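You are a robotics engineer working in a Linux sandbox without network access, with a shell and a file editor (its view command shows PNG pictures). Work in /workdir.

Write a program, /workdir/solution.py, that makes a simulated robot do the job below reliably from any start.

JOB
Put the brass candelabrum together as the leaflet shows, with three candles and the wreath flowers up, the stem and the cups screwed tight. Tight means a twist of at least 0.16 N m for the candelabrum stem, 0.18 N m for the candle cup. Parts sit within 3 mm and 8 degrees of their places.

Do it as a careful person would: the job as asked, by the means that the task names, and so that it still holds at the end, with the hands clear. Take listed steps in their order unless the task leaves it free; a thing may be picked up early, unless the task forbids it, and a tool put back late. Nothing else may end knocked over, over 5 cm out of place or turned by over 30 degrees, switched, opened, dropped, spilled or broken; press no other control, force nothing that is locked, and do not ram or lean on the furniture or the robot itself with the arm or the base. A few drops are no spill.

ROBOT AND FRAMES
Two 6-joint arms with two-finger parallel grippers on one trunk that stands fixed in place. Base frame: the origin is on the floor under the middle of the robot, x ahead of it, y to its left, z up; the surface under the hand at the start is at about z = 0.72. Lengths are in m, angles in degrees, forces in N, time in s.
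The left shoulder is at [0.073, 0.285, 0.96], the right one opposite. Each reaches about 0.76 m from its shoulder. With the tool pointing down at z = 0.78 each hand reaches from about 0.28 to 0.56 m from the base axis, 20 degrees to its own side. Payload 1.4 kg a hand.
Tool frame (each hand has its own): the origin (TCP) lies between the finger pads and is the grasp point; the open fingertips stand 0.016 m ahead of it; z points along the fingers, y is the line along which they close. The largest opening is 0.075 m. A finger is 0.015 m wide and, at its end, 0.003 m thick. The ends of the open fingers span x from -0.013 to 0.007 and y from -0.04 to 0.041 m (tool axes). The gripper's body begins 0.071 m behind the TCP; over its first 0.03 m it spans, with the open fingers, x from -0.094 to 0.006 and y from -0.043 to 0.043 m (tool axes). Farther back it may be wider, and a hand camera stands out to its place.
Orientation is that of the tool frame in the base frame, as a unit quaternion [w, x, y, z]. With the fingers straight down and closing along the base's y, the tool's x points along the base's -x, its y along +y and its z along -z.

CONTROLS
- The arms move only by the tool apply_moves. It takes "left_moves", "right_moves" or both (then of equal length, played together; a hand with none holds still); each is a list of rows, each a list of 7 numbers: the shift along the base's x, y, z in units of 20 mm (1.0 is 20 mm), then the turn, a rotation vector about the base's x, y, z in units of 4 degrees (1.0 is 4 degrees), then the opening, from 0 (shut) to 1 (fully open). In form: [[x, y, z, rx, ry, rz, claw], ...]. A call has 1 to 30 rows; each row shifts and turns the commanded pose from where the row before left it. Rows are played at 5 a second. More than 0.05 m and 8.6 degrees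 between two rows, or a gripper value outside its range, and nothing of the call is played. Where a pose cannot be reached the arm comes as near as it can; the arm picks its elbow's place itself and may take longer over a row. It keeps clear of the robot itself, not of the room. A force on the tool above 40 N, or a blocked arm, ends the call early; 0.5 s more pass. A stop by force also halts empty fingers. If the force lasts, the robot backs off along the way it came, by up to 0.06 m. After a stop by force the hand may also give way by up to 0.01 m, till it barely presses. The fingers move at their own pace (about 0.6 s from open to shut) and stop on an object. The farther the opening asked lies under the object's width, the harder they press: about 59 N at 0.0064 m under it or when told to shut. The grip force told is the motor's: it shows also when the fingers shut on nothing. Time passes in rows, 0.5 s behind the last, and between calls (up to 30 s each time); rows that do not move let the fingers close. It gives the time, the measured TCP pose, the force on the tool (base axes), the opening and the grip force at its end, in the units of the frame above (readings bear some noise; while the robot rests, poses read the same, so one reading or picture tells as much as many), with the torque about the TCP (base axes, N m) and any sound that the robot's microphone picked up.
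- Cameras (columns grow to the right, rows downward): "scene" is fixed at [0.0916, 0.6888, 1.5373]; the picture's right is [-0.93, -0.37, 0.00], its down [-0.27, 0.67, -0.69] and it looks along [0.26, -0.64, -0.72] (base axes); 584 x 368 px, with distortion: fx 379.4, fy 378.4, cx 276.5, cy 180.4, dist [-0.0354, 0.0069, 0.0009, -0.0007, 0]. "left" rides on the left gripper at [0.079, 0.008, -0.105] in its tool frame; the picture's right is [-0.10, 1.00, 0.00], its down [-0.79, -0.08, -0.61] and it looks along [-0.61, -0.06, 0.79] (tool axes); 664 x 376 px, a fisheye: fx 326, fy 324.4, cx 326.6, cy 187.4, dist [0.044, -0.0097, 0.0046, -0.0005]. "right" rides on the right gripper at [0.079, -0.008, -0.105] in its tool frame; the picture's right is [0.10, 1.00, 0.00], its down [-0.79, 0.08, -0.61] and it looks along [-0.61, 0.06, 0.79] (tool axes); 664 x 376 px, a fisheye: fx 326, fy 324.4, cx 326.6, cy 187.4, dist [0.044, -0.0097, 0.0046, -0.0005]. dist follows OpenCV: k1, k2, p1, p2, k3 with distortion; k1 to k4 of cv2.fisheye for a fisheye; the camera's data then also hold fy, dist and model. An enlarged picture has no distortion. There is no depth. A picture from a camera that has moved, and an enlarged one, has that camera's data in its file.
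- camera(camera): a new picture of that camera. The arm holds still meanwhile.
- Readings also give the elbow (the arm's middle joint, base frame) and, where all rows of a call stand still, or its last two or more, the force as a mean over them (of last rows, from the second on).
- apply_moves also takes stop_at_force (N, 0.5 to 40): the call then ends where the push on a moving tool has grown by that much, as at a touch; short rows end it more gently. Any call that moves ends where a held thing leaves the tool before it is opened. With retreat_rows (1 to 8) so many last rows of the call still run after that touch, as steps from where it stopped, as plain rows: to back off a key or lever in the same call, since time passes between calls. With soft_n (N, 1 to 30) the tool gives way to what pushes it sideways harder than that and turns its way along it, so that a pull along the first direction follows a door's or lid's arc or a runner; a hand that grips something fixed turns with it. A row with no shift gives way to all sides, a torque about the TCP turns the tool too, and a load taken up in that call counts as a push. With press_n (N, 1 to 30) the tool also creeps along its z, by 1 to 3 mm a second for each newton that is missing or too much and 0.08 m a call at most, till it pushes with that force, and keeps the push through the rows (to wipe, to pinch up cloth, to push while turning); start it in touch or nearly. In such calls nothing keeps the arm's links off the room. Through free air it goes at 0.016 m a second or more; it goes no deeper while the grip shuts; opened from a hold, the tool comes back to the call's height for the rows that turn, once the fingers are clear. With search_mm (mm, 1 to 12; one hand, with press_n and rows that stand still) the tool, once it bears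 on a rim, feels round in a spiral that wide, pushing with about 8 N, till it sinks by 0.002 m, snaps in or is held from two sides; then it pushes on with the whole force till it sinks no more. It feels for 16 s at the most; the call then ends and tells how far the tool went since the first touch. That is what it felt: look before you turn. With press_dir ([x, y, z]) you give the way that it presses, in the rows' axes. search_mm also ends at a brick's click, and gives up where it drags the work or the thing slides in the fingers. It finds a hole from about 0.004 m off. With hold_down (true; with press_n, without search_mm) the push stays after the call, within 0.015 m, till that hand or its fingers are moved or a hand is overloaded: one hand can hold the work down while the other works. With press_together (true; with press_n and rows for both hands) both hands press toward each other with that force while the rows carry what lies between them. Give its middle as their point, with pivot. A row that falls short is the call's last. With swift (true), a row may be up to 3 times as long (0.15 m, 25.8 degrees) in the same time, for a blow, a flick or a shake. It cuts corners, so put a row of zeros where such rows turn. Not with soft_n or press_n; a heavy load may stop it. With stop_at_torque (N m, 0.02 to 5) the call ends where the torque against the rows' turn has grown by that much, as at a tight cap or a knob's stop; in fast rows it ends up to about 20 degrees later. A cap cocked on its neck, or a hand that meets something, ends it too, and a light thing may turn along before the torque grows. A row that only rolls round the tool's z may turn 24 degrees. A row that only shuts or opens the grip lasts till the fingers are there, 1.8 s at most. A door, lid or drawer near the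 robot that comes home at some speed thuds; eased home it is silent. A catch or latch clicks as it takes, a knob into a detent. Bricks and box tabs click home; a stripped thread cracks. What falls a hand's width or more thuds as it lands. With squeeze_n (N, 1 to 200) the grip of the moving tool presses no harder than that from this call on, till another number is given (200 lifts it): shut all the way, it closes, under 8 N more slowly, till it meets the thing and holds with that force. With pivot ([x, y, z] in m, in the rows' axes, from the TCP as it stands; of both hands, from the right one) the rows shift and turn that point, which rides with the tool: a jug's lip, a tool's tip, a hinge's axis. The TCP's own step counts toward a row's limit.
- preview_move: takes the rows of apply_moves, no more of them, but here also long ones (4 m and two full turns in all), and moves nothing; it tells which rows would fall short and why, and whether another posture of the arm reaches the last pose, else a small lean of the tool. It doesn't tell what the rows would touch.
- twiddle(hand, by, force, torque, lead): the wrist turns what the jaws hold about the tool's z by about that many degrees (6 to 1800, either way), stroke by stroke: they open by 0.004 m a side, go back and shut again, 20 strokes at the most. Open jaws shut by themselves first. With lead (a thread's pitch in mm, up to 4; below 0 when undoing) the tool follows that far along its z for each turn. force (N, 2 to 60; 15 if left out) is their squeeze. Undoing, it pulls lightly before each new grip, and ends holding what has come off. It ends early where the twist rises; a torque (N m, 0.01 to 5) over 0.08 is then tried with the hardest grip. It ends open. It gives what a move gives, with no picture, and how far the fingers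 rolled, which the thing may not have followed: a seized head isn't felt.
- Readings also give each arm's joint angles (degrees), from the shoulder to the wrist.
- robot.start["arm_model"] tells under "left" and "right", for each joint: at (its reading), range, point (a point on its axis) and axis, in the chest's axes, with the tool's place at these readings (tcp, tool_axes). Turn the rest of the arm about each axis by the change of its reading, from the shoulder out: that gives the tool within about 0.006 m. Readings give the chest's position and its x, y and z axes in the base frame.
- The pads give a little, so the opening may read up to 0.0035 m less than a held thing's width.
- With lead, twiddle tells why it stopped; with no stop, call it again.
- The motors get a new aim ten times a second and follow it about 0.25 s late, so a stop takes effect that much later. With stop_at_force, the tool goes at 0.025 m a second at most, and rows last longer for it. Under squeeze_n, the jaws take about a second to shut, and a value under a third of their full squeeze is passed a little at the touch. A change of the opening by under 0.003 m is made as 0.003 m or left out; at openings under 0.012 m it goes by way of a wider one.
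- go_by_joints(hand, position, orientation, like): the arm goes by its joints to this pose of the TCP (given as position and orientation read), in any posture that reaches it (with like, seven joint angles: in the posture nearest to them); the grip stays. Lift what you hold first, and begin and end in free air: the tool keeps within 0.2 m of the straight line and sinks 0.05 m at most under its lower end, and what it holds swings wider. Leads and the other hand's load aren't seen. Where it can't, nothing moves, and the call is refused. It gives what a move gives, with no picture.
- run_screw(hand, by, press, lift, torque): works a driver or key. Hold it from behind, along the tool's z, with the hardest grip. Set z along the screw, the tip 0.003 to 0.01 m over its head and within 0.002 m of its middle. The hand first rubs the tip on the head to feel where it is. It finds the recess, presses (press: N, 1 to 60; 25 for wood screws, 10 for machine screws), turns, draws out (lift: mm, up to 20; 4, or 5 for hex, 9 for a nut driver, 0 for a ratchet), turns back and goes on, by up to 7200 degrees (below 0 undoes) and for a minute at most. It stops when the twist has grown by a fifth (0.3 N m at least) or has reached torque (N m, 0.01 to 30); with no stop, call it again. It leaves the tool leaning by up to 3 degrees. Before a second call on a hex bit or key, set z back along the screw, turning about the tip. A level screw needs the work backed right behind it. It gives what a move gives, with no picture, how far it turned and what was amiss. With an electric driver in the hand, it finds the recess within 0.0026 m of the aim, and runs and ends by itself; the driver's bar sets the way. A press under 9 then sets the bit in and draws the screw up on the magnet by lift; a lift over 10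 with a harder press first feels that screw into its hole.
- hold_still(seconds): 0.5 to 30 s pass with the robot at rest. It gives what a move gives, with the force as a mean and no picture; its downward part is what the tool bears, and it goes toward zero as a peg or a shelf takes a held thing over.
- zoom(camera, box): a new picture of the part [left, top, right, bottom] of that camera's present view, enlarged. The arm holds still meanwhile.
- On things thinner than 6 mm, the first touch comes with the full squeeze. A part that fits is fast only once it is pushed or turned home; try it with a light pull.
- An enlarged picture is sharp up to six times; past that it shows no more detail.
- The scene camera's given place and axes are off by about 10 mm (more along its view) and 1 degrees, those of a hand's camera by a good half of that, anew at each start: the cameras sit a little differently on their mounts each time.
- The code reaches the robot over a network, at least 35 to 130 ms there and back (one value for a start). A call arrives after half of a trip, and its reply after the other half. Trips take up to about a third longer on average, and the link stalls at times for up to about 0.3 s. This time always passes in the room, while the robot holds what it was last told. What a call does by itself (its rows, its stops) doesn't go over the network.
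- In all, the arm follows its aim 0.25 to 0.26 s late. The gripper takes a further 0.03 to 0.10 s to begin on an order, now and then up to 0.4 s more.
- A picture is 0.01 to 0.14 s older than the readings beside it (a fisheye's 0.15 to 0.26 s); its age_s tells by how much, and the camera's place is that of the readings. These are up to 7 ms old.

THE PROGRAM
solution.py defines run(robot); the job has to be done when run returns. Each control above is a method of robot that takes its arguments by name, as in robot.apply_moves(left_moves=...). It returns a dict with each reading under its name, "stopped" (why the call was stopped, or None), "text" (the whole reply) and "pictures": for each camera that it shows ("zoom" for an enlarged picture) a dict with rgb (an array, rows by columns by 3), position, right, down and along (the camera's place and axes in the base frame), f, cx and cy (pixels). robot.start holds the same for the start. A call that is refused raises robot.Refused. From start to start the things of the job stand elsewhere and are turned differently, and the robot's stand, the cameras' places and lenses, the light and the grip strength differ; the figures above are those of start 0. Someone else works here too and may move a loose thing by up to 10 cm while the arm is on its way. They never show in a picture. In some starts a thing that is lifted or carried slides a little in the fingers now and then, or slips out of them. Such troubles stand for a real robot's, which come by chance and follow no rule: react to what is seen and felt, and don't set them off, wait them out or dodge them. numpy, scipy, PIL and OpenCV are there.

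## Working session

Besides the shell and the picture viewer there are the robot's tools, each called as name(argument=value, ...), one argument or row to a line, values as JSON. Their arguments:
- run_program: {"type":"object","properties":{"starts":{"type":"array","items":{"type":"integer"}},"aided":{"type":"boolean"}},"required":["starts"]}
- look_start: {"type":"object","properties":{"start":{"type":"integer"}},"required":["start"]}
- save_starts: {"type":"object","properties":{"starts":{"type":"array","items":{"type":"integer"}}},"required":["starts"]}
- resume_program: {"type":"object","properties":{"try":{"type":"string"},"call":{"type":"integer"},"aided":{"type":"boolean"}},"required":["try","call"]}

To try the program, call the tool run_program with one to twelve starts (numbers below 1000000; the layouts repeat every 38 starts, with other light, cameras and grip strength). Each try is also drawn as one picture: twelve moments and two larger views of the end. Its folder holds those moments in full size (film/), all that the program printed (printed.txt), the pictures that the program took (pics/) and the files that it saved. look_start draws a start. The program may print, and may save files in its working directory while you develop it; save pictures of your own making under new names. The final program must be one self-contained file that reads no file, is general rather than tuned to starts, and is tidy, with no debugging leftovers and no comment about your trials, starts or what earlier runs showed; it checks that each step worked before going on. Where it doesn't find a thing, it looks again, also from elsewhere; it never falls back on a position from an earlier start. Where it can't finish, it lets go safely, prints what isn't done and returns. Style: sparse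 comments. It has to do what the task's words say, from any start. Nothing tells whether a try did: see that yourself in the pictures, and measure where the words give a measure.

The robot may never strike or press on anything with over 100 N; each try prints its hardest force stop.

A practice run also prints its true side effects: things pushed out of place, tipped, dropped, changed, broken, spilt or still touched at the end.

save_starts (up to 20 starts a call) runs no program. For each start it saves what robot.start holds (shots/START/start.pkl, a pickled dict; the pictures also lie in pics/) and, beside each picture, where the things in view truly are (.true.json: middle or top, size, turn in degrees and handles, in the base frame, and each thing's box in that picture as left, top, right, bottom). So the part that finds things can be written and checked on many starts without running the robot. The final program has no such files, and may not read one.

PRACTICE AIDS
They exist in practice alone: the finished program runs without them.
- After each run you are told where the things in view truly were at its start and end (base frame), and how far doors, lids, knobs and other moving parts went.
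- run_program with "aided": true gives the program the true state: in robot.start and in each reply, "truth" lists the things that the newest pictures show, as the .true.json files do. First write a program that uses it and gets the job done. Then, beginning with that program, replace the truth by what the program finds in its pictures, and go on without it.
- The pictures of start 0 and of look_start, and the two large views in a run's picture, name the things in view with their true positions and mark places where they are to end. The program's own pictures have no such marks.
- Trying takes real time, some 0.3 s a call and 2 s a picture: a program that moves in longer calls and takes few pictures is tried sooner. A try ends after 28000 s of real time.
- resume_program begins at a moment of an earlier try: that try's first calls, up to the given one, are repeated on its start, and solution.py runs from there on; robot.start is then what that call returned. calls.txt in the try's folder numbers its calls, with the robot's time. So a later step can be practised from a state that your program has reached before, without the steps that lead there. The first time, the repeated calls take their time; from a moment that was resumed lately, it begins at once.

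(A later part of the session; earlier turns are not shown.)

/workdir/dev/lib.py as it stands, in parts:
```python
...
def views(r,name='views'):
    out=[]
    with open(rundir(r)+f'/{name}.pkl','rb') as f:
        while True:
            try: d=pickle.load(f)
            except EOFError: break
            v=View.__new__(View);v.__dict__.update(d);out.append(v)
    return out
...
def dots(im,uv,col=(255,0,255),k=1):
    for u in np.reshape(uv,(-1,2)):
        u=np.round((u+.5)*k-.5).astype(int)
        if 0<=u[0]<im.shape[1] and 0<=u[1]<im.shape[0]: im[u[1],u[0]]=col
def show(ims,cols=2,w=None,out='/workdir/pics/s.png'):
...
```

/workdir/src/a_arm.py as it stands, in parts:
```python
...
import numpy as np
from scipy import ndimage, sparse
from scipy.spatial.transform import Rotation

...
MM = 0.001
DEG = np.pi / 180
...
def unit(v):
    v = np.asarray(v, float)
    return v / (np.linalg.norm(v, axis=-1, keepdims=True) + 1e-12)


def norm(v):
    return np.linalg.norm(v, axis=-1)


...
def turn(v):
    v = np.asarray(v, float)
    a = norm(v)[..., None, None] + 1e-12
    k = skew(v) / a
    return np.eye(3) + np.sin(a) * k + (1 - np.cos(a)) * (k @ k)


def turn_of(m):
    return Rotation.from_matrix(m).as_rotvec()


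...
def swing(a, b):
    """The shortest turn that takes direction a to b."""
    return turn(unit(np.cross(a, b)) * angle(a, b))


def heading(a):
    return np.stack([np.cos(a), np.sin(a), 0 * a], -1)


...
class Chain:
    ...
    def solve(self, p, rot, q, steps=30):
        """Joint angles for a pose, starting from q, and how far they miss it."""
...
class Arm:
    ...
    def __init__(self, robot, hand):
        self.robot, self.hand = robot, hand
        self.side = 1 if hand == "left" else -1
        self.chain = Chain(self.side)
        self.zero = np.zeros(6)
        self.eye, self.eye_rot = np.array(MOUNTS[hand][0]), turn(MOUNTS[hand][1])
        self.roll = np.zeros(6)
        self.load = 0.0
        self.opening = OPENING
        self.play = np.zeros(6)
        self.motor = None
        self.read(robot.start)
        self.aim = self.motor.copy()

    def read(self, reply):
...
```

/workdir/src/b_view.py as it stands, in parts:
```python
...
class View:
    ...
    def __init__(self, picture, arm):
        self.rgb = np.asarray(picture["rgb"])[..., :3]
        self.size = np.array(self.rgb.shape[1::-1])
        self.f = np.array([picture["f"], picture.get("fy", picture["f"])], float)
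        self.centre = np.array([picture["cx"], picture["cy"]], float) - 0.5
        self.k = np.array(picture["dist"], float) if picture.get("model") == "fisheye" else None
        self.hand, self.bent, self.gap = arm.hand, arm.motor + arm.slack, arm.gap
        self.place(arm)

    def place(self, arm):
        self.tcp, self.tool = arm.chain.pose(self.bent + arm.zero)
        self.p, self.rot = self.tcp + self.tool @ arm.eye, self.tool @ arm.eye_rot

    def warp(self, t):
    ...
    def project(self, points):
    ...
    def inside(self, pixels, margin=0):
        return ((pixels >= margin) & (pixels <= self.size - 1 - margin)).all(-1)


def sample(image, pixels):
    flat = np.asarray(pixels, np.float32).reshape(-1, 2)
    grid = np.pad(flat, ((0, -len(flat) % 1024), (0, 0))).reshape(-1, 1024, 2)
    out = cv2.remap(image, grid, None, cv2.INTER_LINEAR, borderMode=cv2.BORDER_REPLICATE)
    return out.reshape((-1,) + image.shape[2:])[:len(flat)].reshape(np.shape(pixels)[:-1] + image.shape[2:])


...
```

View /workdir/pics/s.png

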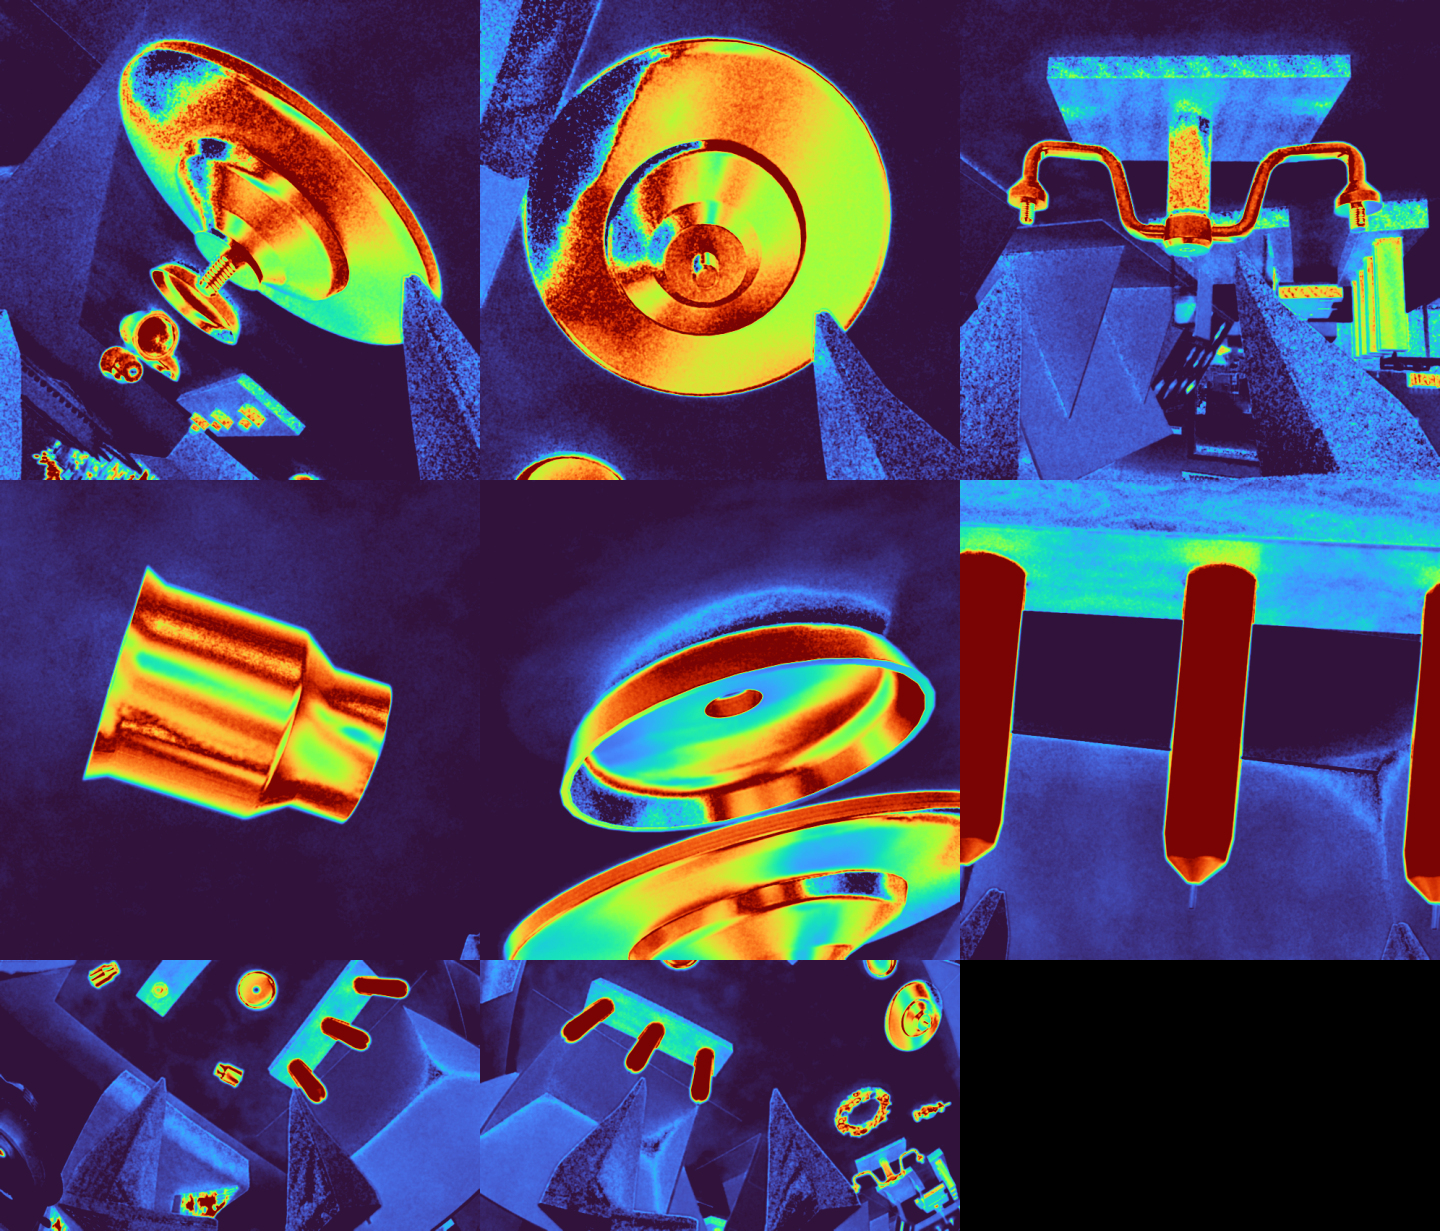

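```bash
cd /workdir/src; cat > c_parts.py <<'E'


# ---------------------------------------------------------------- shapes

def ring(centre, axis, radius, n):
    a = np.arange(n) * 2 * np.pi / n
    return np.asarray(centre, float) + radius * heading(a) @ swing(Z, axis).T


def lathe(profile, at=(0, 0, 0), n=48):
    """Convex pieces of a turned shape; the profile lists (radius, height) in mm."""
    rings = [ring(at + z * Z, Z, r, n) * MM for r, z in profile]
    return [np.vstack(pair) for pair in zip(rings, rings[1:])]


def tube(path, radius):
    path = np.array(path, float)
    return [np.vstack([ring(end, b - a, radius, 16) for end in (a, b)]) * MM for a, b in zip(path, path[1:])]


def block(*spans):
    return np.array(list(itertools.product(*spans)), float) * MM


SPAN = 88 * MM
BRANCH = [(12, 11), (23, 11), (28.5, 8.8), (32, 3), (39, -26), (43, -32.5), (51, -35.6), (79, -37.5), (85.5, -35), (88, -28), (88, -19)]
SHAPES = {
    "foot": lathe([(61.5, 0), (62, 1), (62, 3), (59, 4.5), (34, 7), (32, 11), (18, 17.5), (12, 22), (13, 24)], n=96)
    + lathe([(3.8, 24), (3.8, 34.5), (3.1, 36)]),
    "stem": lathe([(13, 0), (13, 5), (8, 12), (9, 19), (14.5, 28), (14.5, 43.5), (7.5, 61), (7.5, 66), (13, 70), (13, 75)])
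    + lathe([(3.7, 75), (3.7, 102), (3.1, 104)]),
    "cup": lathe([(10, 0), (10, 8), (13.5, 13), (13.5, 33), (14.8, 36)]),
    "pan": lathe([(12, 0), (22, 2), (25, 5), (26.7, 11)]),
    "candle": lathe([(11, 0), (11, 94), (9.5, 102), (2, 109)]),
    "wreath": lathe([(52, 1), (58, 6), (59, 12), (54, 18)]),
    "cross": lathe([(11, 0), (13, 3), (13, 17), (11, 20)]) + [
        piece for s in (1, -1) for piece in tube([(s * x, 0, z) for x, z in BRANCH], 4.5)
        + lathe([(5, -19), (11.7, -9.5), (11.7, -4)], s * SPAN / MM * X)
        + lathe([(3.8, -4), (3.8, 6), (3.1, 8)], s * SPAN / MM * X)],
}


class Part:
    """A part; p is the middle of its underside and the third column of rot its axis."""

    def __init__(self, kind, p, rot=None):
        self.kind, self.p, self.rot = kind, np.array(p, float), np.eye(3) if rot is None else rot

    @property
    def axis(self):
        return self.rot[:, 2]

    @property
    def height(self):
        return max(piece[:, 2].max() for piece in SHAPES[self.kind])

    def at(self, height):
        return self.p + self.axis * height

    def pieces(self):
        return [self.p + piece @ self.rot.T for piece in SHAPES[self.kind]]

    def copy(self):
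        return Part(self.kind, self.p, self.rot)


def finger_pieces(gap):
    """Convex pieces of both fingers in the tool's frame."""
    levels = [(14, -4, 3), (-15, -25, 7), (-38, -47, 16), (-52, -95, 22), (-70, -95, 26)]
    rims = [block((back, 8.5), (0, thick), (z,)) for z, back, thick in levels]
    return [(np.vstack(pair) + Y * gap / 2) * [1, s, 1] for s in (1, -1) for pair in zip(rims, rims[1:])]


PALM = [block((-97, 8.5), (-46, 46), (-102, -70)), block((-100, -12), (-32, 32), (-200, -102)),
        block((-12, 80), (-16, 16), (-136, -121))]
CAMERA_BODY = np.array([[x, y, z] for x, z in [(69, -122), (89, -100), (123, -130), (101, -150)] for y in (-24, 24)]) * MM


def hand_pieces(p, rot, gap, own=False):
    return [p + piece @ rot.T for piece in finger_pieces(gap) + (PALM[:1] if own else PALM + [CAMERA_BODY])]


def blocked(eye, points, pieces, margin):
    """Which points are hidden from the eye behind convex pieces grown by the margin."""
    out = np.zeros(len(points), bool)
    for piece in pieces:
        planes = ConvexHull(piece).equations
        here = planes[:, :3] @ eye + planes[:, 3] - margin
        slope = (points - eye) @ planes[:, :3].T
        t = -here / np.where(np.abs(slope) < 1e-12, 1e-12, slope)
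        out |= np.maximum(np.where(slope < 0, t, 0).max(1), 0) < np.minimum(np.where(slope >= 0, t, 1).min(1), 1)
    return out


# ---------------------------------------------------------------- fitting outlines

def balanced(view):
    """The picture with the tablecloth's colour cast taken out."""
    if not hasattr(view, "_balanced"):
        image = cv2.GaussianBlur(view.rgb.astype(np.float32), (0, 0), 0.7)
        small = image[::4, ::4].reshape(-1, 3)
        pale = small[(small[:, 2] > 0.62 * small[:, 0]) & (small[:, 2] > 0.5 * np.percentile(small[:, 2], 97))]
        white = np.median(pale / (pale[:, 1:2] + 1), axis=0) if len(pale) > 300 else np.array([1.06, 1, 0.92])
        view._balanced = image / (white / white[1]).astype(np.float32)
    return view._balanced


def yellowness(colour):
    return (colour[..., 1] - colour[..., 2]) / (colour[..., 1] + 25)


def paint(mask, pixels, value=1):
    hull = cv2.convexHull(np.clip(pixels, -9000, 9000).astype(np.float32))
    cv2.fillConvexPoly(mask, np.round(hull * 16).astype(np.int32), value, cv2.LINE_8, 4)


def outline(view, pieces, others=(), pitch=4.0):
    """Points on the outline of convex pieces: their places, pixels and outward normals."""
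    mask = np.zeros(view.size[::-1], np.uint8)
    points, normals = [np.zeros((0, 3))], [np.zeros((0, 2))]
    for piece in others:
        if ((piece - view.p) @ view.rot[:, 2]).min() > 0.03:
            paint(mask, view.project(piece))
    for piece in pieces:
        if ((piece - view.p) @ view.rot[:, 2]).min() < 0.03:
            continue
        pixels = view.project(piece)
        paint(mask, pixels)
        order = cv2.convexHull(pixels.astype(np.float32), returnPoints=False).ravel()
        order = np.r_[order, order[0]]
        edges = np.diff(pixels[order], axis=0)
        run = np.r_[0, np.cumsum(norm(edges))]
        at = np.arange(pitch / 2, run[-1], pitch)
        k = np.searchsorted(run, at, "right") - 1
        points.append(piece[order[k]] + ((at - run[k]) / norm(edges[k]))[:, None] * (piece[order[k + 1]] - piece[order[k]]))
        normals.append(unit(edges[k, ::-1] * [1, -1]))
    points, normals = np.vstack(points), np.vstack(normals)
    pixels = view.project(points)
    keep = view.inside(pixels, 5)
    for out in (2, 4):
        u = np.clip(np.round(pixels + out * normals).astype(int), 0, view.size - 1)
        keep &= mask[u[:, 1], u[:, 0]] == 0
    return points[keep], pixels[keep], normals[keep]


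def find_edges(view, pixels, normals, reach, kind):
    """How far along each normal the part's edge lies, and how clear it is."""
    steps = np.arange(-reach - 4, reach + 5)
    colour = sample(balanced(view), pixels[:, None] + steps[:, None] * normals[:, None])
    if kind == "wreath":
        own = np.clip((0.55 - colour[..., 2] / np.percentile(balanced(view)[::8, ::8, 2], 85)) / 0.3, 0, 1)
    else:
        own = np.clip((yellowness(colour) - 0.04) / 0.4, 0, 1)
    w = 3 if view.k is None else 2
    box = ndimage.uniform_filter1d(own, 3, axis=1)
    inner, outer = np.roll(box, w, 1), np.roll(box, -w, 1)
    slope = norm(np.gradient(colour, axis=1)) / (colour.max(-1) + 60)
    score = (inner - outer + np.minimum(slope * 2.5, 0.6) * (1 - outer))[:, 4:-4]
    rows = np.arange(len(pixels))
    k = (score * (1 - 0.4 * (steps[4:-4] / reach) ** 2)).argmax(1)
    near = k[:, None] + 4 + np.arange(-2, 3)
    peak = norm(np.gradient(colour, axis=1))[rows[:, None], near] ** 3 + 1e-6
    return (steps[near] * peak).sum(1) / peak.sum(1), np.clip((score[rows, k] - 0.15) / 0.45, 0, 1)


def fit(parts, views, spreads, others=(), search=0.006, rounds=9, free=True):
    """Moves the parts until their outlines match the views.

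    A spread holds how far a part may shift and turn along the base's axes (6 values, or a covariance). Each
    view may also be off a little. Returns per part the share of its outline that matched and its covariance.
    """
    n, m = len(parts), len(views)
    prior = linalg.block_diag(*[np.linalg.inv(s) if np.ndim(s) == 2 else np.diag(np.array(s, float) ** -2) for s in spreads],
                              *[np.diag(np.repeat([5e-4, 1.5e-3] if free else [1e-5, 1e-5], 3) ** -2.0)] * m)
    x = np.zeros(6 * (n + m))
    homes = [(k.p, k.rot) for k in (*parts, *views)]
    pivots = [part.at(part.height / 2) for part in parts] + [v.p for v in views]
    fixed = [piece for other in others for piece in other.pieces()]
    for it in range(rounds):
        rows, matched, total = [], np.zeros(n), np.zeros(n)
        pieces = [part.pieces() for part in parts]
        for (i, part), (j, v) in itertools.product(enumerate(parts), enumerate(views)):
            rest = fixed + [piece for k in range(n) if k != i for piece in pieces[k]]
            points, pixels, normals = outline(v, pieces[i], rest, 4.0 if v.k is None else 2.5)
            seen = ~blocked(v.p, points, v.hands, 0.0012)
            points, pixels, normals = points[seen], pixels[seen], normals[seen]
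            if len(points) < 6:
                continue
            per_metre = v.f[0] / norm(points.mean(0) - v.p)
            reach = int(np.clip(search * 0.62 ** it * per_metre, 3, 60))
            shift, clear = find_edges(v, pixels, normals, reach, part.kind)
            pull = np.stack([((v.project(points + 1e-4 * e) - pixels) * normals).sum(1) / 1e-4 for e in np.eye(3)], 1)
            jac = np.zeros((len(points), len(x)))
            for k, sign in ((i, 1), (n + j, -1)):
                jac[:, 6 * k:6 * k + 6] = sign * np.c_[pull, np.cross(points - pivots[k] - x[6 * k:6 * k + 3], pull)]
            noise = 0.5 + per_metre * (2e-3 if part.kind == "wreath" else 1e-4)
            rows.append(np.c_[jac, shift, clear, np.full((len(points), 2), [noise, reach])])
            matched[i] += ((np.abs(shift) < 1.6 * noise) & (clear > 0.15)).sum()
            total[i] += len(points)
        if not rows:
            return [(0.0, np.eye(6))] * n
        rows = np.vstack(rows)
        jac, (shift, clear, noise, reach) = rows[:, :-4], rows[:, -4:].T
        step = np.zeros(len(x))
        for scale in (0.6, 0.3, 0.15):
            weight = clear / (1 + ((shift - jac @ step) / np.maximum(noise, scale * reach)) ** 2) / (noise * 2.5) ** 2
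            information = jac.T * weight @ jac + prior
            step = np.linalg.solve(information, jac.T @ (weight * shift) - prior @ x)
        x += step
        for k, thing in enumerate((*parts, *views)):
            spin = turn(x[6 * k + 3:6 * k + 6])
            thing.p, thing.rot = pivots[k] + x[6 * k:6 * k + 3] + spin @ (homes[k][0] - pivots[k]), spin @ homes[k][1]
    for v, (p, rot) in zip(views, homes[n:]):
        v.fitted, v.p, v.rot = (v.p, v.rot), p, rot
    covariance = np.linalg.inv(information)
    return [(matched[i] / max(total[i], 25), covariance[6 * i:6 * i + 6, 6 * i:6 * i + 6]) for i in range(n)]
E
python3 - <<'E'
s=open('a_arm.py').read()
s=s.replace("from scipy import ndimage, sparse\n","from scipy import linalg, ndimage, sparse\nfrom scipy.spatial import ConvexHull\n")
s=s.replace("        self.roll = np.zeros(6)\n","        self.other = None\n")
open('a_arm.py','w').write(s)
s=open('b_view.py').read()
s=s.replace("""        self.place(arm)

    def place""","""        self.place(arm)
        self.hands = hand_pieces(self.tcp, self.tool, arm.gap, own=True)
        if arm.other:
            self.hands += hand_pieces(*arm.other.pose, arm.other.gap)

    def place""")
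open('b_view.py','w').write(s)
E
cd ../dev; cat >> lib.py <<'E'
def overlay(v,parts,k=1,fitted=True):
    im=cv2.resize(v.rgb,None,fx=k,fy=k,interpolation=cv2.INTER_CUBIC) if k!=1 else v.rgb.copy()
    p,r=v.p,v.rot
    if fitted and hasattr(v,'fitted'): v.p,v.rot=v.fitted
    for part in parts:
        P,uv,nn=outline(v,part.pieces(),pitch=3/k);b=blocked(v.p,P,v.hands,.0012)
        dots(im,uv[~b],(255,0,255),k);dots(im,uv[b],(0,255,255),k)
    v.p,v.rot=p,r
    return im
def rehand(V):
    for v in V:
        if not hasattr(v,'hands'): v.hands=hand_pieces(v.tcp,v.tool,v.gap,True)
    return V
E
cat > t10.py <<'E'
from lib import *
import time
V=rehand(views('010'));S=rehand(views('009')[:28])
ly=lambda yaw:swing(Z,heading(np.array(yaw*DEG)))
cases=[('stem',Part('stem',np.array([.278,.26,.7345])-.052*heading(np.array(150*DEG)),ly(150)),[2]),('foot',Part('foot',[.232,.021,.72]),[3,4]),
('cross',Part('cross',[.447,.319,.778],turn(Z*-17*DEG)),[5,6,7]),('cup',Part('cup',np.array([.232,-.409,.7345])+.018*heading(np.array(61*DEG)),ly(241)),[9,10,11]),('pan',Part('pan',[.236,-.103,.72]),[12]),('candle',Part('candle',[.508,-.263,.726]),[13]),('wreath',Part('wreath',[.407,.115,.72]),[8])]
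ims=[]
for n,p,I in cases:
    for name,vs in(('survey',S),('zoom',[V[i] for i in I])):
        q=p.copy();t=time.time();(sc,cov),=fit([q],vs,[[.01]*3+[.1]*3])
        print(n,name,round(sc,2),(q.at(q.height/2)-p.at(p.height/2))*1e3,np.round(turn_of(q.rot@p.rot.T)/DEG,1),np.sqrt(np.diag(cov))[:3]*1e3,round(time.time()-t,1))
    ims+=[overlay(v,[q]) for v in vs[:2]]
show([ims[i] for i in(0,1,3,5,7,9)],3,520)
E
python3 t10.py
```

```text
stem survey 0.85 [-2.9173 -1.3565  0.3959] [-1.   1.6  0.2] [0.2806 0.2882 0.4096] 0.7
stem zoom 0.88 [-2.2279 -1.3378 -2.9741] [-2.8 -0.5 -0.2] [0.5931 0.5896 0.596 ] 0.1
foot survey 0.81 [-2.9975 -0.755   0.6082] [0.4 1.1 0.6] [0.2655 0.2648 0.3352] 0.8
foot zoom 0.84 [-1.8837 -0.5446 -1.7344] [-0.6  0.5 -2.4] [0.4362 0.4306 0.3985] 0.1
cross survey 0.63 [-1.986  -1.3819  1.6089] [ 0.3  0.9 -0.1] [0.2199 0.2267 0.3257] 1.2
cross zoom 0.61 [-2.6974 -2.4068  1.8181] [ 1.   0.4 -0.2] [0.3492 0.3445 0.3507] 0.2
cup survey 0.85 [-3.6019  0.0616 -0.9216] [-1.1  0.8 -0.3] [0.37   0.3482 0.6124] 0.4
cup zoom 0.96 [-2.9983 -0.0186 -0.0351] [-0.9  1.   0.4] [0.3299 0.3391 0.3418] 0.2
pan survey 0.69 [-3.3914 -0.8054  0.7753] [-5.2 -1.5 -0.4] [0.3225 0.3362 0.482 ] 0.4
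pan zoom 0.91 [-2.9238 -0.2339 -0.2017] [-2.1  0.6 -1.1] [0.5767 0.6276 0.5844] 0.1
candle survey 0.75 [-2.2023  0.6212  1.3119] [ 0.   0.7 -0.6] [0.2849 0.3435 0.5883] 0.4
candle zoom 0.83 [0.1505 1.6451 0.3699] [-0.2 -3.6  3.1] [0.9892 0.6132 0.6408] 0.0
wreath survey 0.96 [-2.5492 -0.9051 -2.1721] [ 1.2 -1.3 -0.4] [0.3227 0.3295 0.5462] 0.6
wreath zoom 0.91 [-6.7126  3.0806 -2.03  ] [-1.9 -2.9 -0.7] [1.2778 1.2941 1.0969] 0.1
```

View /workdir/pics/s.png

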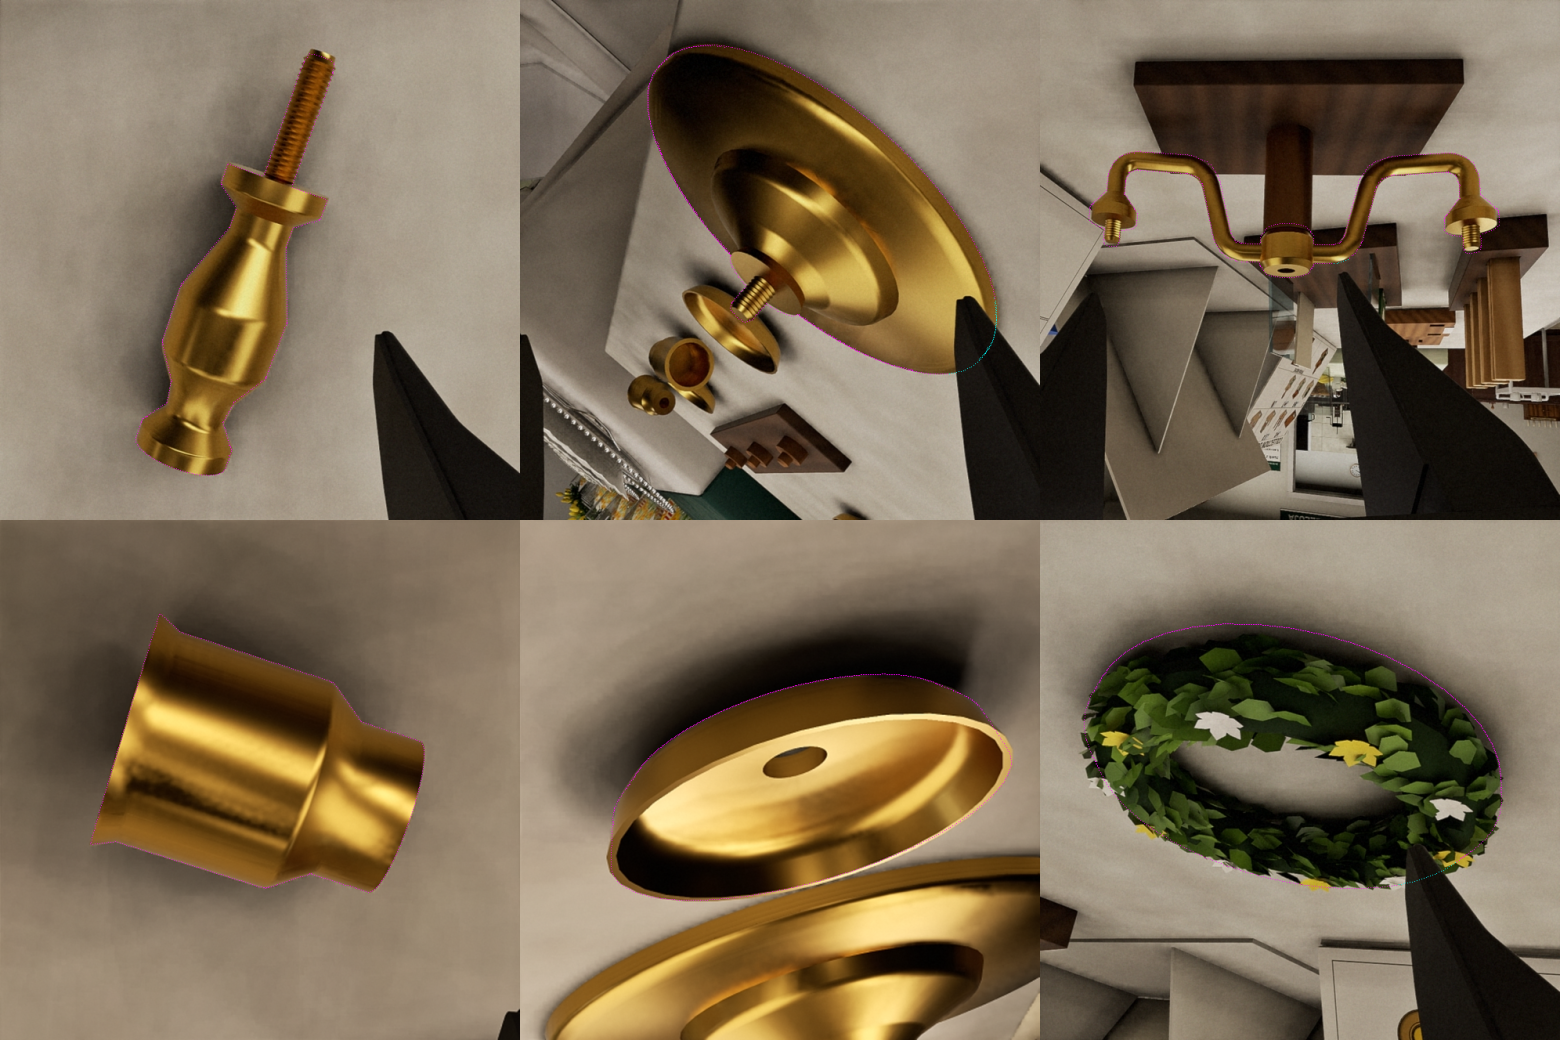

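```bash
cd /workdir && ls && wc -l src/*.py dev/*.py && cat src/a_arm.py
```

```text
dev
pics
runs
shots
solution.py
src
start0
  286 src/a_arm.py
  182 src/b_view.py
  216 src/c_parts.py
   75 dev/ba.py
    7 dev/build.py
   36 dev/cam.py
   15 dev/devkit.py
   23 dev/e1.py
   43 dev/e2.py
   39 dev/fit.py
   42 dev/kin.py
   20 dev/kin0.py
   15 dev/lay.py
   52 dev/lib.py
   24 dev/mv0.py
   57 dev/pba.py
   24 dev/plotlay.py
   17 dev/sheet.py
   14 dev/t1.py
   13 dev/t10.py
   20 dev/t2.py
   16 dev/t3.py
   12 dev/t4.py
    3 dev/t5.py
   47 dev/t6.py
    3 dev/t7.py
   12 dev/t8.py
   14 dev/t9.py
 1327 total
"""Assembles the brass candelabrum: stem, wreath, cross arm, drip pans, cups, candles."""
import itertools

import cv2
import numpy as np
from scipy import linalg, ndimage, sparse
from scipy.spatial import ConvexHull
from scipy.spatial.transform import Rotation

TABLE = 0.72
X, Y, Z = np.eye(3)
MM = 0.001
DEG = np.pi / 180


class Trouble(Exception):
    """A step did not work."""


def log(*words):
    print(*words)


def unit(v):
    v = np.asarray(v, float)
    return v / (np.linalg.norm(v, axis=-1, keepdims=True) + 1e-12)


def norm(v):
    return np.linalg.norm(v, axis=-1)


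def skew(v):
    m = np.zeros(np.shape(v) + (3,))
    m[..., 2, 1], m[..., 0, 2], m[..., 1, 0] = np.moveaxis(v, -1, 0)
    return m - np.swapaxes(m, -1, -2)


def turn(v):
    v = np.asarray(v, float)
    a = norm(v)[..., None, None] + 1e-12
    k = skew(v) / a
    return np.eye(3) + np.sin(a) * k + (1 - np.cos(a)) * (k @ k)


def turn_of(m):
    return Rotation.from_matrix(m).as_rotvec()


def angle(a, b):
    return np.arccos(np.clip((unit(a) * unit(b)).sum(-1), -1, 1))


def swing(a, b):
    """The shortest turn that takes direction a to b."""
    return turn(unit(np.cross(a, b)) * angle(a, b))


def heading(a):
    return np.stack([np.cos(a), np.sin(a), 0 * a], -1)


def downward(yaw, pitch=0.0, roll=0.0):
    """Fingers down with the camera facing along yaw; pitch leans the fingertips that way."""
    return turn(Z * yaw) @ turn(-Y * pitch) @ turn(X * roll) @ np.diag([-1.0, 1.0, -1.0])


# ---------------------------------------------------------------- arms

LOW = np.array([-148, -88, 2, -88, 2, -118]) * DEG
HIGH = np.array([173, 118, 175, 88, 178, 118]) * DEG
LINK_MASS = np.array([1.4, 1.0, 0.45, 0.4, 0.7])
FLEX = np.array([0.0, 0.057, 0.0, 0.34, 0.47, 0.0]) * DEG
PLAY = np.array([0.14, 0.035, 0.03, 0.02, 0.05, 0.035]) * DEG
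DROOP = np.array([0.0, 0.0, 0.0, 0.12, 0.055, 0.03]) * DEG
LAG = np.array([0.23, 0.62, 0.42, 0.35, 0.33, 0.38]) * DEG
OPENING = 0.075
MOUNTS = {"left": ([0.07945, 0.00727, -0.10703], [-0.49623, -0.54761, 1.60189]),
          "right": ([0.0799, -0.00825, -0.10427], [-0.53334, -0.48399, 1.41573])}


class Chain:
    """Kinematics of one arm; all methods take stacks of postures."""

    def __init__(self, side):
        s = self.side = side
        self.points = np.array([[0.06, 0.3 * s, 0.96], [0.08, 0.3 * s, 0.96], [0.08, 0.3 * s, 1.224],
                                [0.02, 0.3 * s, 1.469], [-0.0195, 0.3 * s, 1.543], [0.02, 0.2647 * s, 1.543]])
        self.axes = np.array([-s * Z, Y, Y, Y, -s * X, Y])
        self.tcp = np.array([0.064, 0.1337 * s, 1.543])
        self.tool = np.array([X, s * Z, -s * Y]).T

    def frames(self, q):
        q = np.asarray(q, float)
        steps = turn(self.axes * q[..., None])
        rot, at = np.eye(3), np.broadcast_to(self.points[0], q.shape[:-1] + (3,))
        points, axes = [], []
        for i, link in enumerate(np.diff(np.vstack([self.points, self.tcp]), axis=0)):
            rot = rot @ steps[..., i, :, :]
            points.append(at)
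            axes.append(rot @ self.axes[i])
            at = at + rot @ link
        return at, rot @ self.tool, np.stack(points, -2), np.stack(axes, -2)

    def pose(self, q):
        return self.frames(q)[:2]

    def jacobian(self, q, point=None):
        p, _, points, axes = self.frames(q)
        p = p if point is None else point
        return np.swapaxes(np.concatenate([np.cross(axes, p[..., None, :] - points), axes], -1), -1, -2)

    def solve(self, p, rot, q, steps=30):
        """Joint angles for a pose, starting from q, and how far they miss it."""
        q = np.array(np.broadcast_to(q, np.broadcast_shapes(np.shape(p)[:-1], rot.shape[:-2], np.shape(q)[:-1]) + (6,)))
        weight = np.array([1, 1, 1, 0.2, 0.2, 0.2])
        for _ in range(steps):
            at, now, points, axes = self.frames(q)
            miss = np.concatenate([p - at, turn_of(rot @ np.swapaxes(now, -1, -2))], -1) * weight
            if np.abs(miss).max() < 2e-6:
                break
            jt = np.concatenate([np.cross(axes, at[..., None, :] - points), axes], -1) * weight
            dq = (jt @ np.linalg.solve(np.swapaxes(jt, -1, -2) @ jt + 2e-5 * np.eye(6), miss[..., None]))[..., 0]
            dq *= np.minimum(1, 0.5 / (np.abs(dq).max(-1, keepdims=True) + 1e-12))
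            q = np.clip(q + dq, LOW + DEG, HIGH - DEG)
        return q, norm(miss)

    def bend(self, q, load=0.0):
        """How far the links sag beyond the motors under their weight."""
        p, rot, points, axes = self.frames(q)
        centres = [*((points[1:4] + points[2:5]) / 2), points[5], p + rot @ [-0.03, 0, -0.09], p]
        torque = np.zeros(6)
        for k, (centre, mass) in enumerate(zip(centres, [*LINK_MASS, load])):
            torque[:k + 2] += (axes * np.cross(centre - points, -9.81 * mass * Z)).sum(1)[:k + 2]
        return FLEX * torque + DROOP * np.tanh(torque / 0.05)


class Arm:
    """One arm. Poses are true ones: the readings corrected by the calibration."""

    def __init__(self, robot, hand):
        self.robot, self.hand = robot, hand
        self.side = 1 if hand == "left" else -1
        self.chain = Chain(self.side)
        self.zero = np.zeros(6)
        self.eye, self.eye_rot = np.array(MOUNTS[hand][0]), turn(MOUNTS[hand][1])
        self.other = None
        self.load = 0.0
        self.opening = OPENING
        self.play = np.zeros(6)
        self.motor = None
        self.read(robot.start)
        self.aim = self.motor.copy()

    def read(self, reply):
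        def get(name):
            return np.array(reply[f"{self.hand}_{name}"], float)

        q = np.delete(get("joint angles"), 2) * DEG
        p, rot = self.chain.pose(q)
        told = Rotation.from_quat(np.roll(get("orientation"), -1)).as_matrix()
        weight = np.array([1e4] * 3 + [1.7e3] * 3)
        rows = np.vstack([self.chain.jacobian(q) * weight[:, None], 2e3 * np.eye(6)])
        miss = np.r_[get("position") - p, turn_of(told @ rot.T)] * weight
        q = q + np.linalg.lstsq(rows, np.r_[miss, np.zeros(6)], rcond=None)[0]
        if self.motor is not None:
            self.play = np.clip(self.play - (q - self.motor), -PLAY, PLAY)
        self.motor = q
        self.slack = self.chain.bend(q, self.load) + self.play
        self.gap, self.force, self.torque = float(get("finger_gap")), get("contact_force"), get("torque")
        self.grip_force = float(get("grasp_force"))
        self.reply = reply

    @property
    def q(self):
        return self.motor + self.zero + self.slack

    @property
    def pose(self):
        return self.chain.pose(self.q)

    @property
    def p(self):
        return self.pose[0]

    @property
    def rot(self):
        return self.pose[1]

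    def rows(self, aims):
        p, rot = self.chain.pose(np.vstack([self.aim, aims]))
        steps = np.c_[np.diff(p, axis=0) / 0.02, turn_of(rot[1:] @ np.swapaxes(rot[:-1], 1, 2)) / (4 * DEG)]
        return [[*step, self.opening / OPENING] for step in steps.tolist()]

    def send(self, rows, **options):
        reply = self.robot.apply_moves(**{f"{self.hand}_moves": rows}, **options)
        self.read(reply)
        return reply["stopped"]

    def resync(self):
        self.aim = self.motor.copy()

    def follow(self, path, rest=0, **options):
        """Plays a list of true postures, leading each joint by what its friction takes."""
        path = np.atleast_2d(path)
        goals = path - self.zero - self.chain.bend(path[-1], self.load)
        aims, aim, at, play = [], self.aim, self.motor, self.play
        for goal in goals:
            step = goal - (at + play)
            moves = np.abs(step) > 0.04 * DEG
            play = np.where(moves, -np.sign(step) * PLAY, play)
            at = np.where(moves, goal - play, at)
            aim = np.where(moves, at + np.sign(step) * LAG, aim)
            aims.append(aim)
        aims = self.spread(aims + [aim] * rest)
        for i in range(0, len(aims), 30):
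            stopped = self.send(self.rows(aims[i:i + 30]), **options)
            self.aim = aims[i:i + 30][-1]
            if stopped:
                self.resync()
                return stopped
        self.aim = self.aim + 0.5 * (np.clip(self.aim, self.motor - 1.5 * LAG, self.motor + 1.5 * LAG) - self.aim)
        return None

    def spread(self, aims):
        """Splits steps that are too long for one row."""
        out, last = [], self.aim
        for aim in aims:
            (p0, p1), (r0, r1) = self.chain.pose(np.array([last, aim]))
            n = int(max(norm(p1 - p0) / 0.042, norm(turn_of(r1 @ r0.T)) / (7.5 * DEG))) + 1
            out += list(np.linspace(last, aim, n + 1)[1:])
            last = aim
        return np.array(out)

    def line(self, p, rot, step=0.02, start=None):
        """Postures along a straight line to a pose, or None if the arm can't follow it."""
        q = self.q if start is None else start
        p0, r0 = self.chain.pose(q)
        spin = turn_of(rot @ r0.T)
        n = int(max(norm(p - p0) / step, norm(spin) / (step * 4))) + 1
        path = []
        for t in np.arange(1, n + 1) / n:
            q, miss = self.chain.solve(p0 + t * (p - p0), turn(t * spin) @ r0, q)
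            if miss > 5e-4:
                return None
            path.append(q)

    def move(self, p, rot=None, step=0.02, **options):
        path = self.line(np.asarray(p, float), self.rot if rot is None else rot, step)
        if path is None:
            raise Trouble(f"the {self.hand} hand cannot reach {np.round(p, 3)}")
        return self.follow(path, **options)

    def sweep(self, q, start=None, pace=1.0):
        """Postures along a straight line in joint space, easing in and out."""
        q0 = self.q if start is None else start
        p, rot = self.chain.pose(np.linspace(q0, q, 9))
        far = norm(np.diff(p, axis=0)).sum() / 0.035
        wide = norm(turn_of(rot[1:] @ np.swapaxes(rot[:-1], 1, 2))).sum() / (7 * DEG)
        n = int(max(far, wide) * 1.25 / pace) + 2
        t = np.arange(1, n + 1) / n
        return q0 + np.outer(t - 0.4 * np.sin(2 * np.pi * t) / (2 * np.pi), q - q0)

    def grip(self, opening, force=None):
        self.opening = float(np.clip(opening, 0, OPENING))
        options = {} if force is None else {"squeeze_n": force}
        return self.send([[0] * 6 + [self.opening / OPENING]] * 2, **options)

    def wait(self, rows=2):
        return self.send([[0] * 6 + [self.opening / OPENING]] * rows)

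    def camera(self):
        p, rot = self.pose
        return p + rot @ self.eye, rot @ self.eye_rot

    def look(self):
        return View(self.robot.camera(camera=self.hand)["pictures"][self.hand], self)

    def zoom(self, point, radius):
        """An enlarged picture of what lies within the radius of a point."""
        lens = View(self.robot.start["pictures"][self.hand], self)
        half = np.clip(radius / norm(point - lens.p) * lens.f[0], 56, lens.size[1] / 2 - 2)
        u, v = np.clip(lens.project(point), half, lens.size - half)
        box = [int(round(k)) for k in (u - half, v - half, u + half, v + half)]
        return View(self.robot.zoom(camera=self.hand, box=box)["pictures"]["zoom"], self)
```

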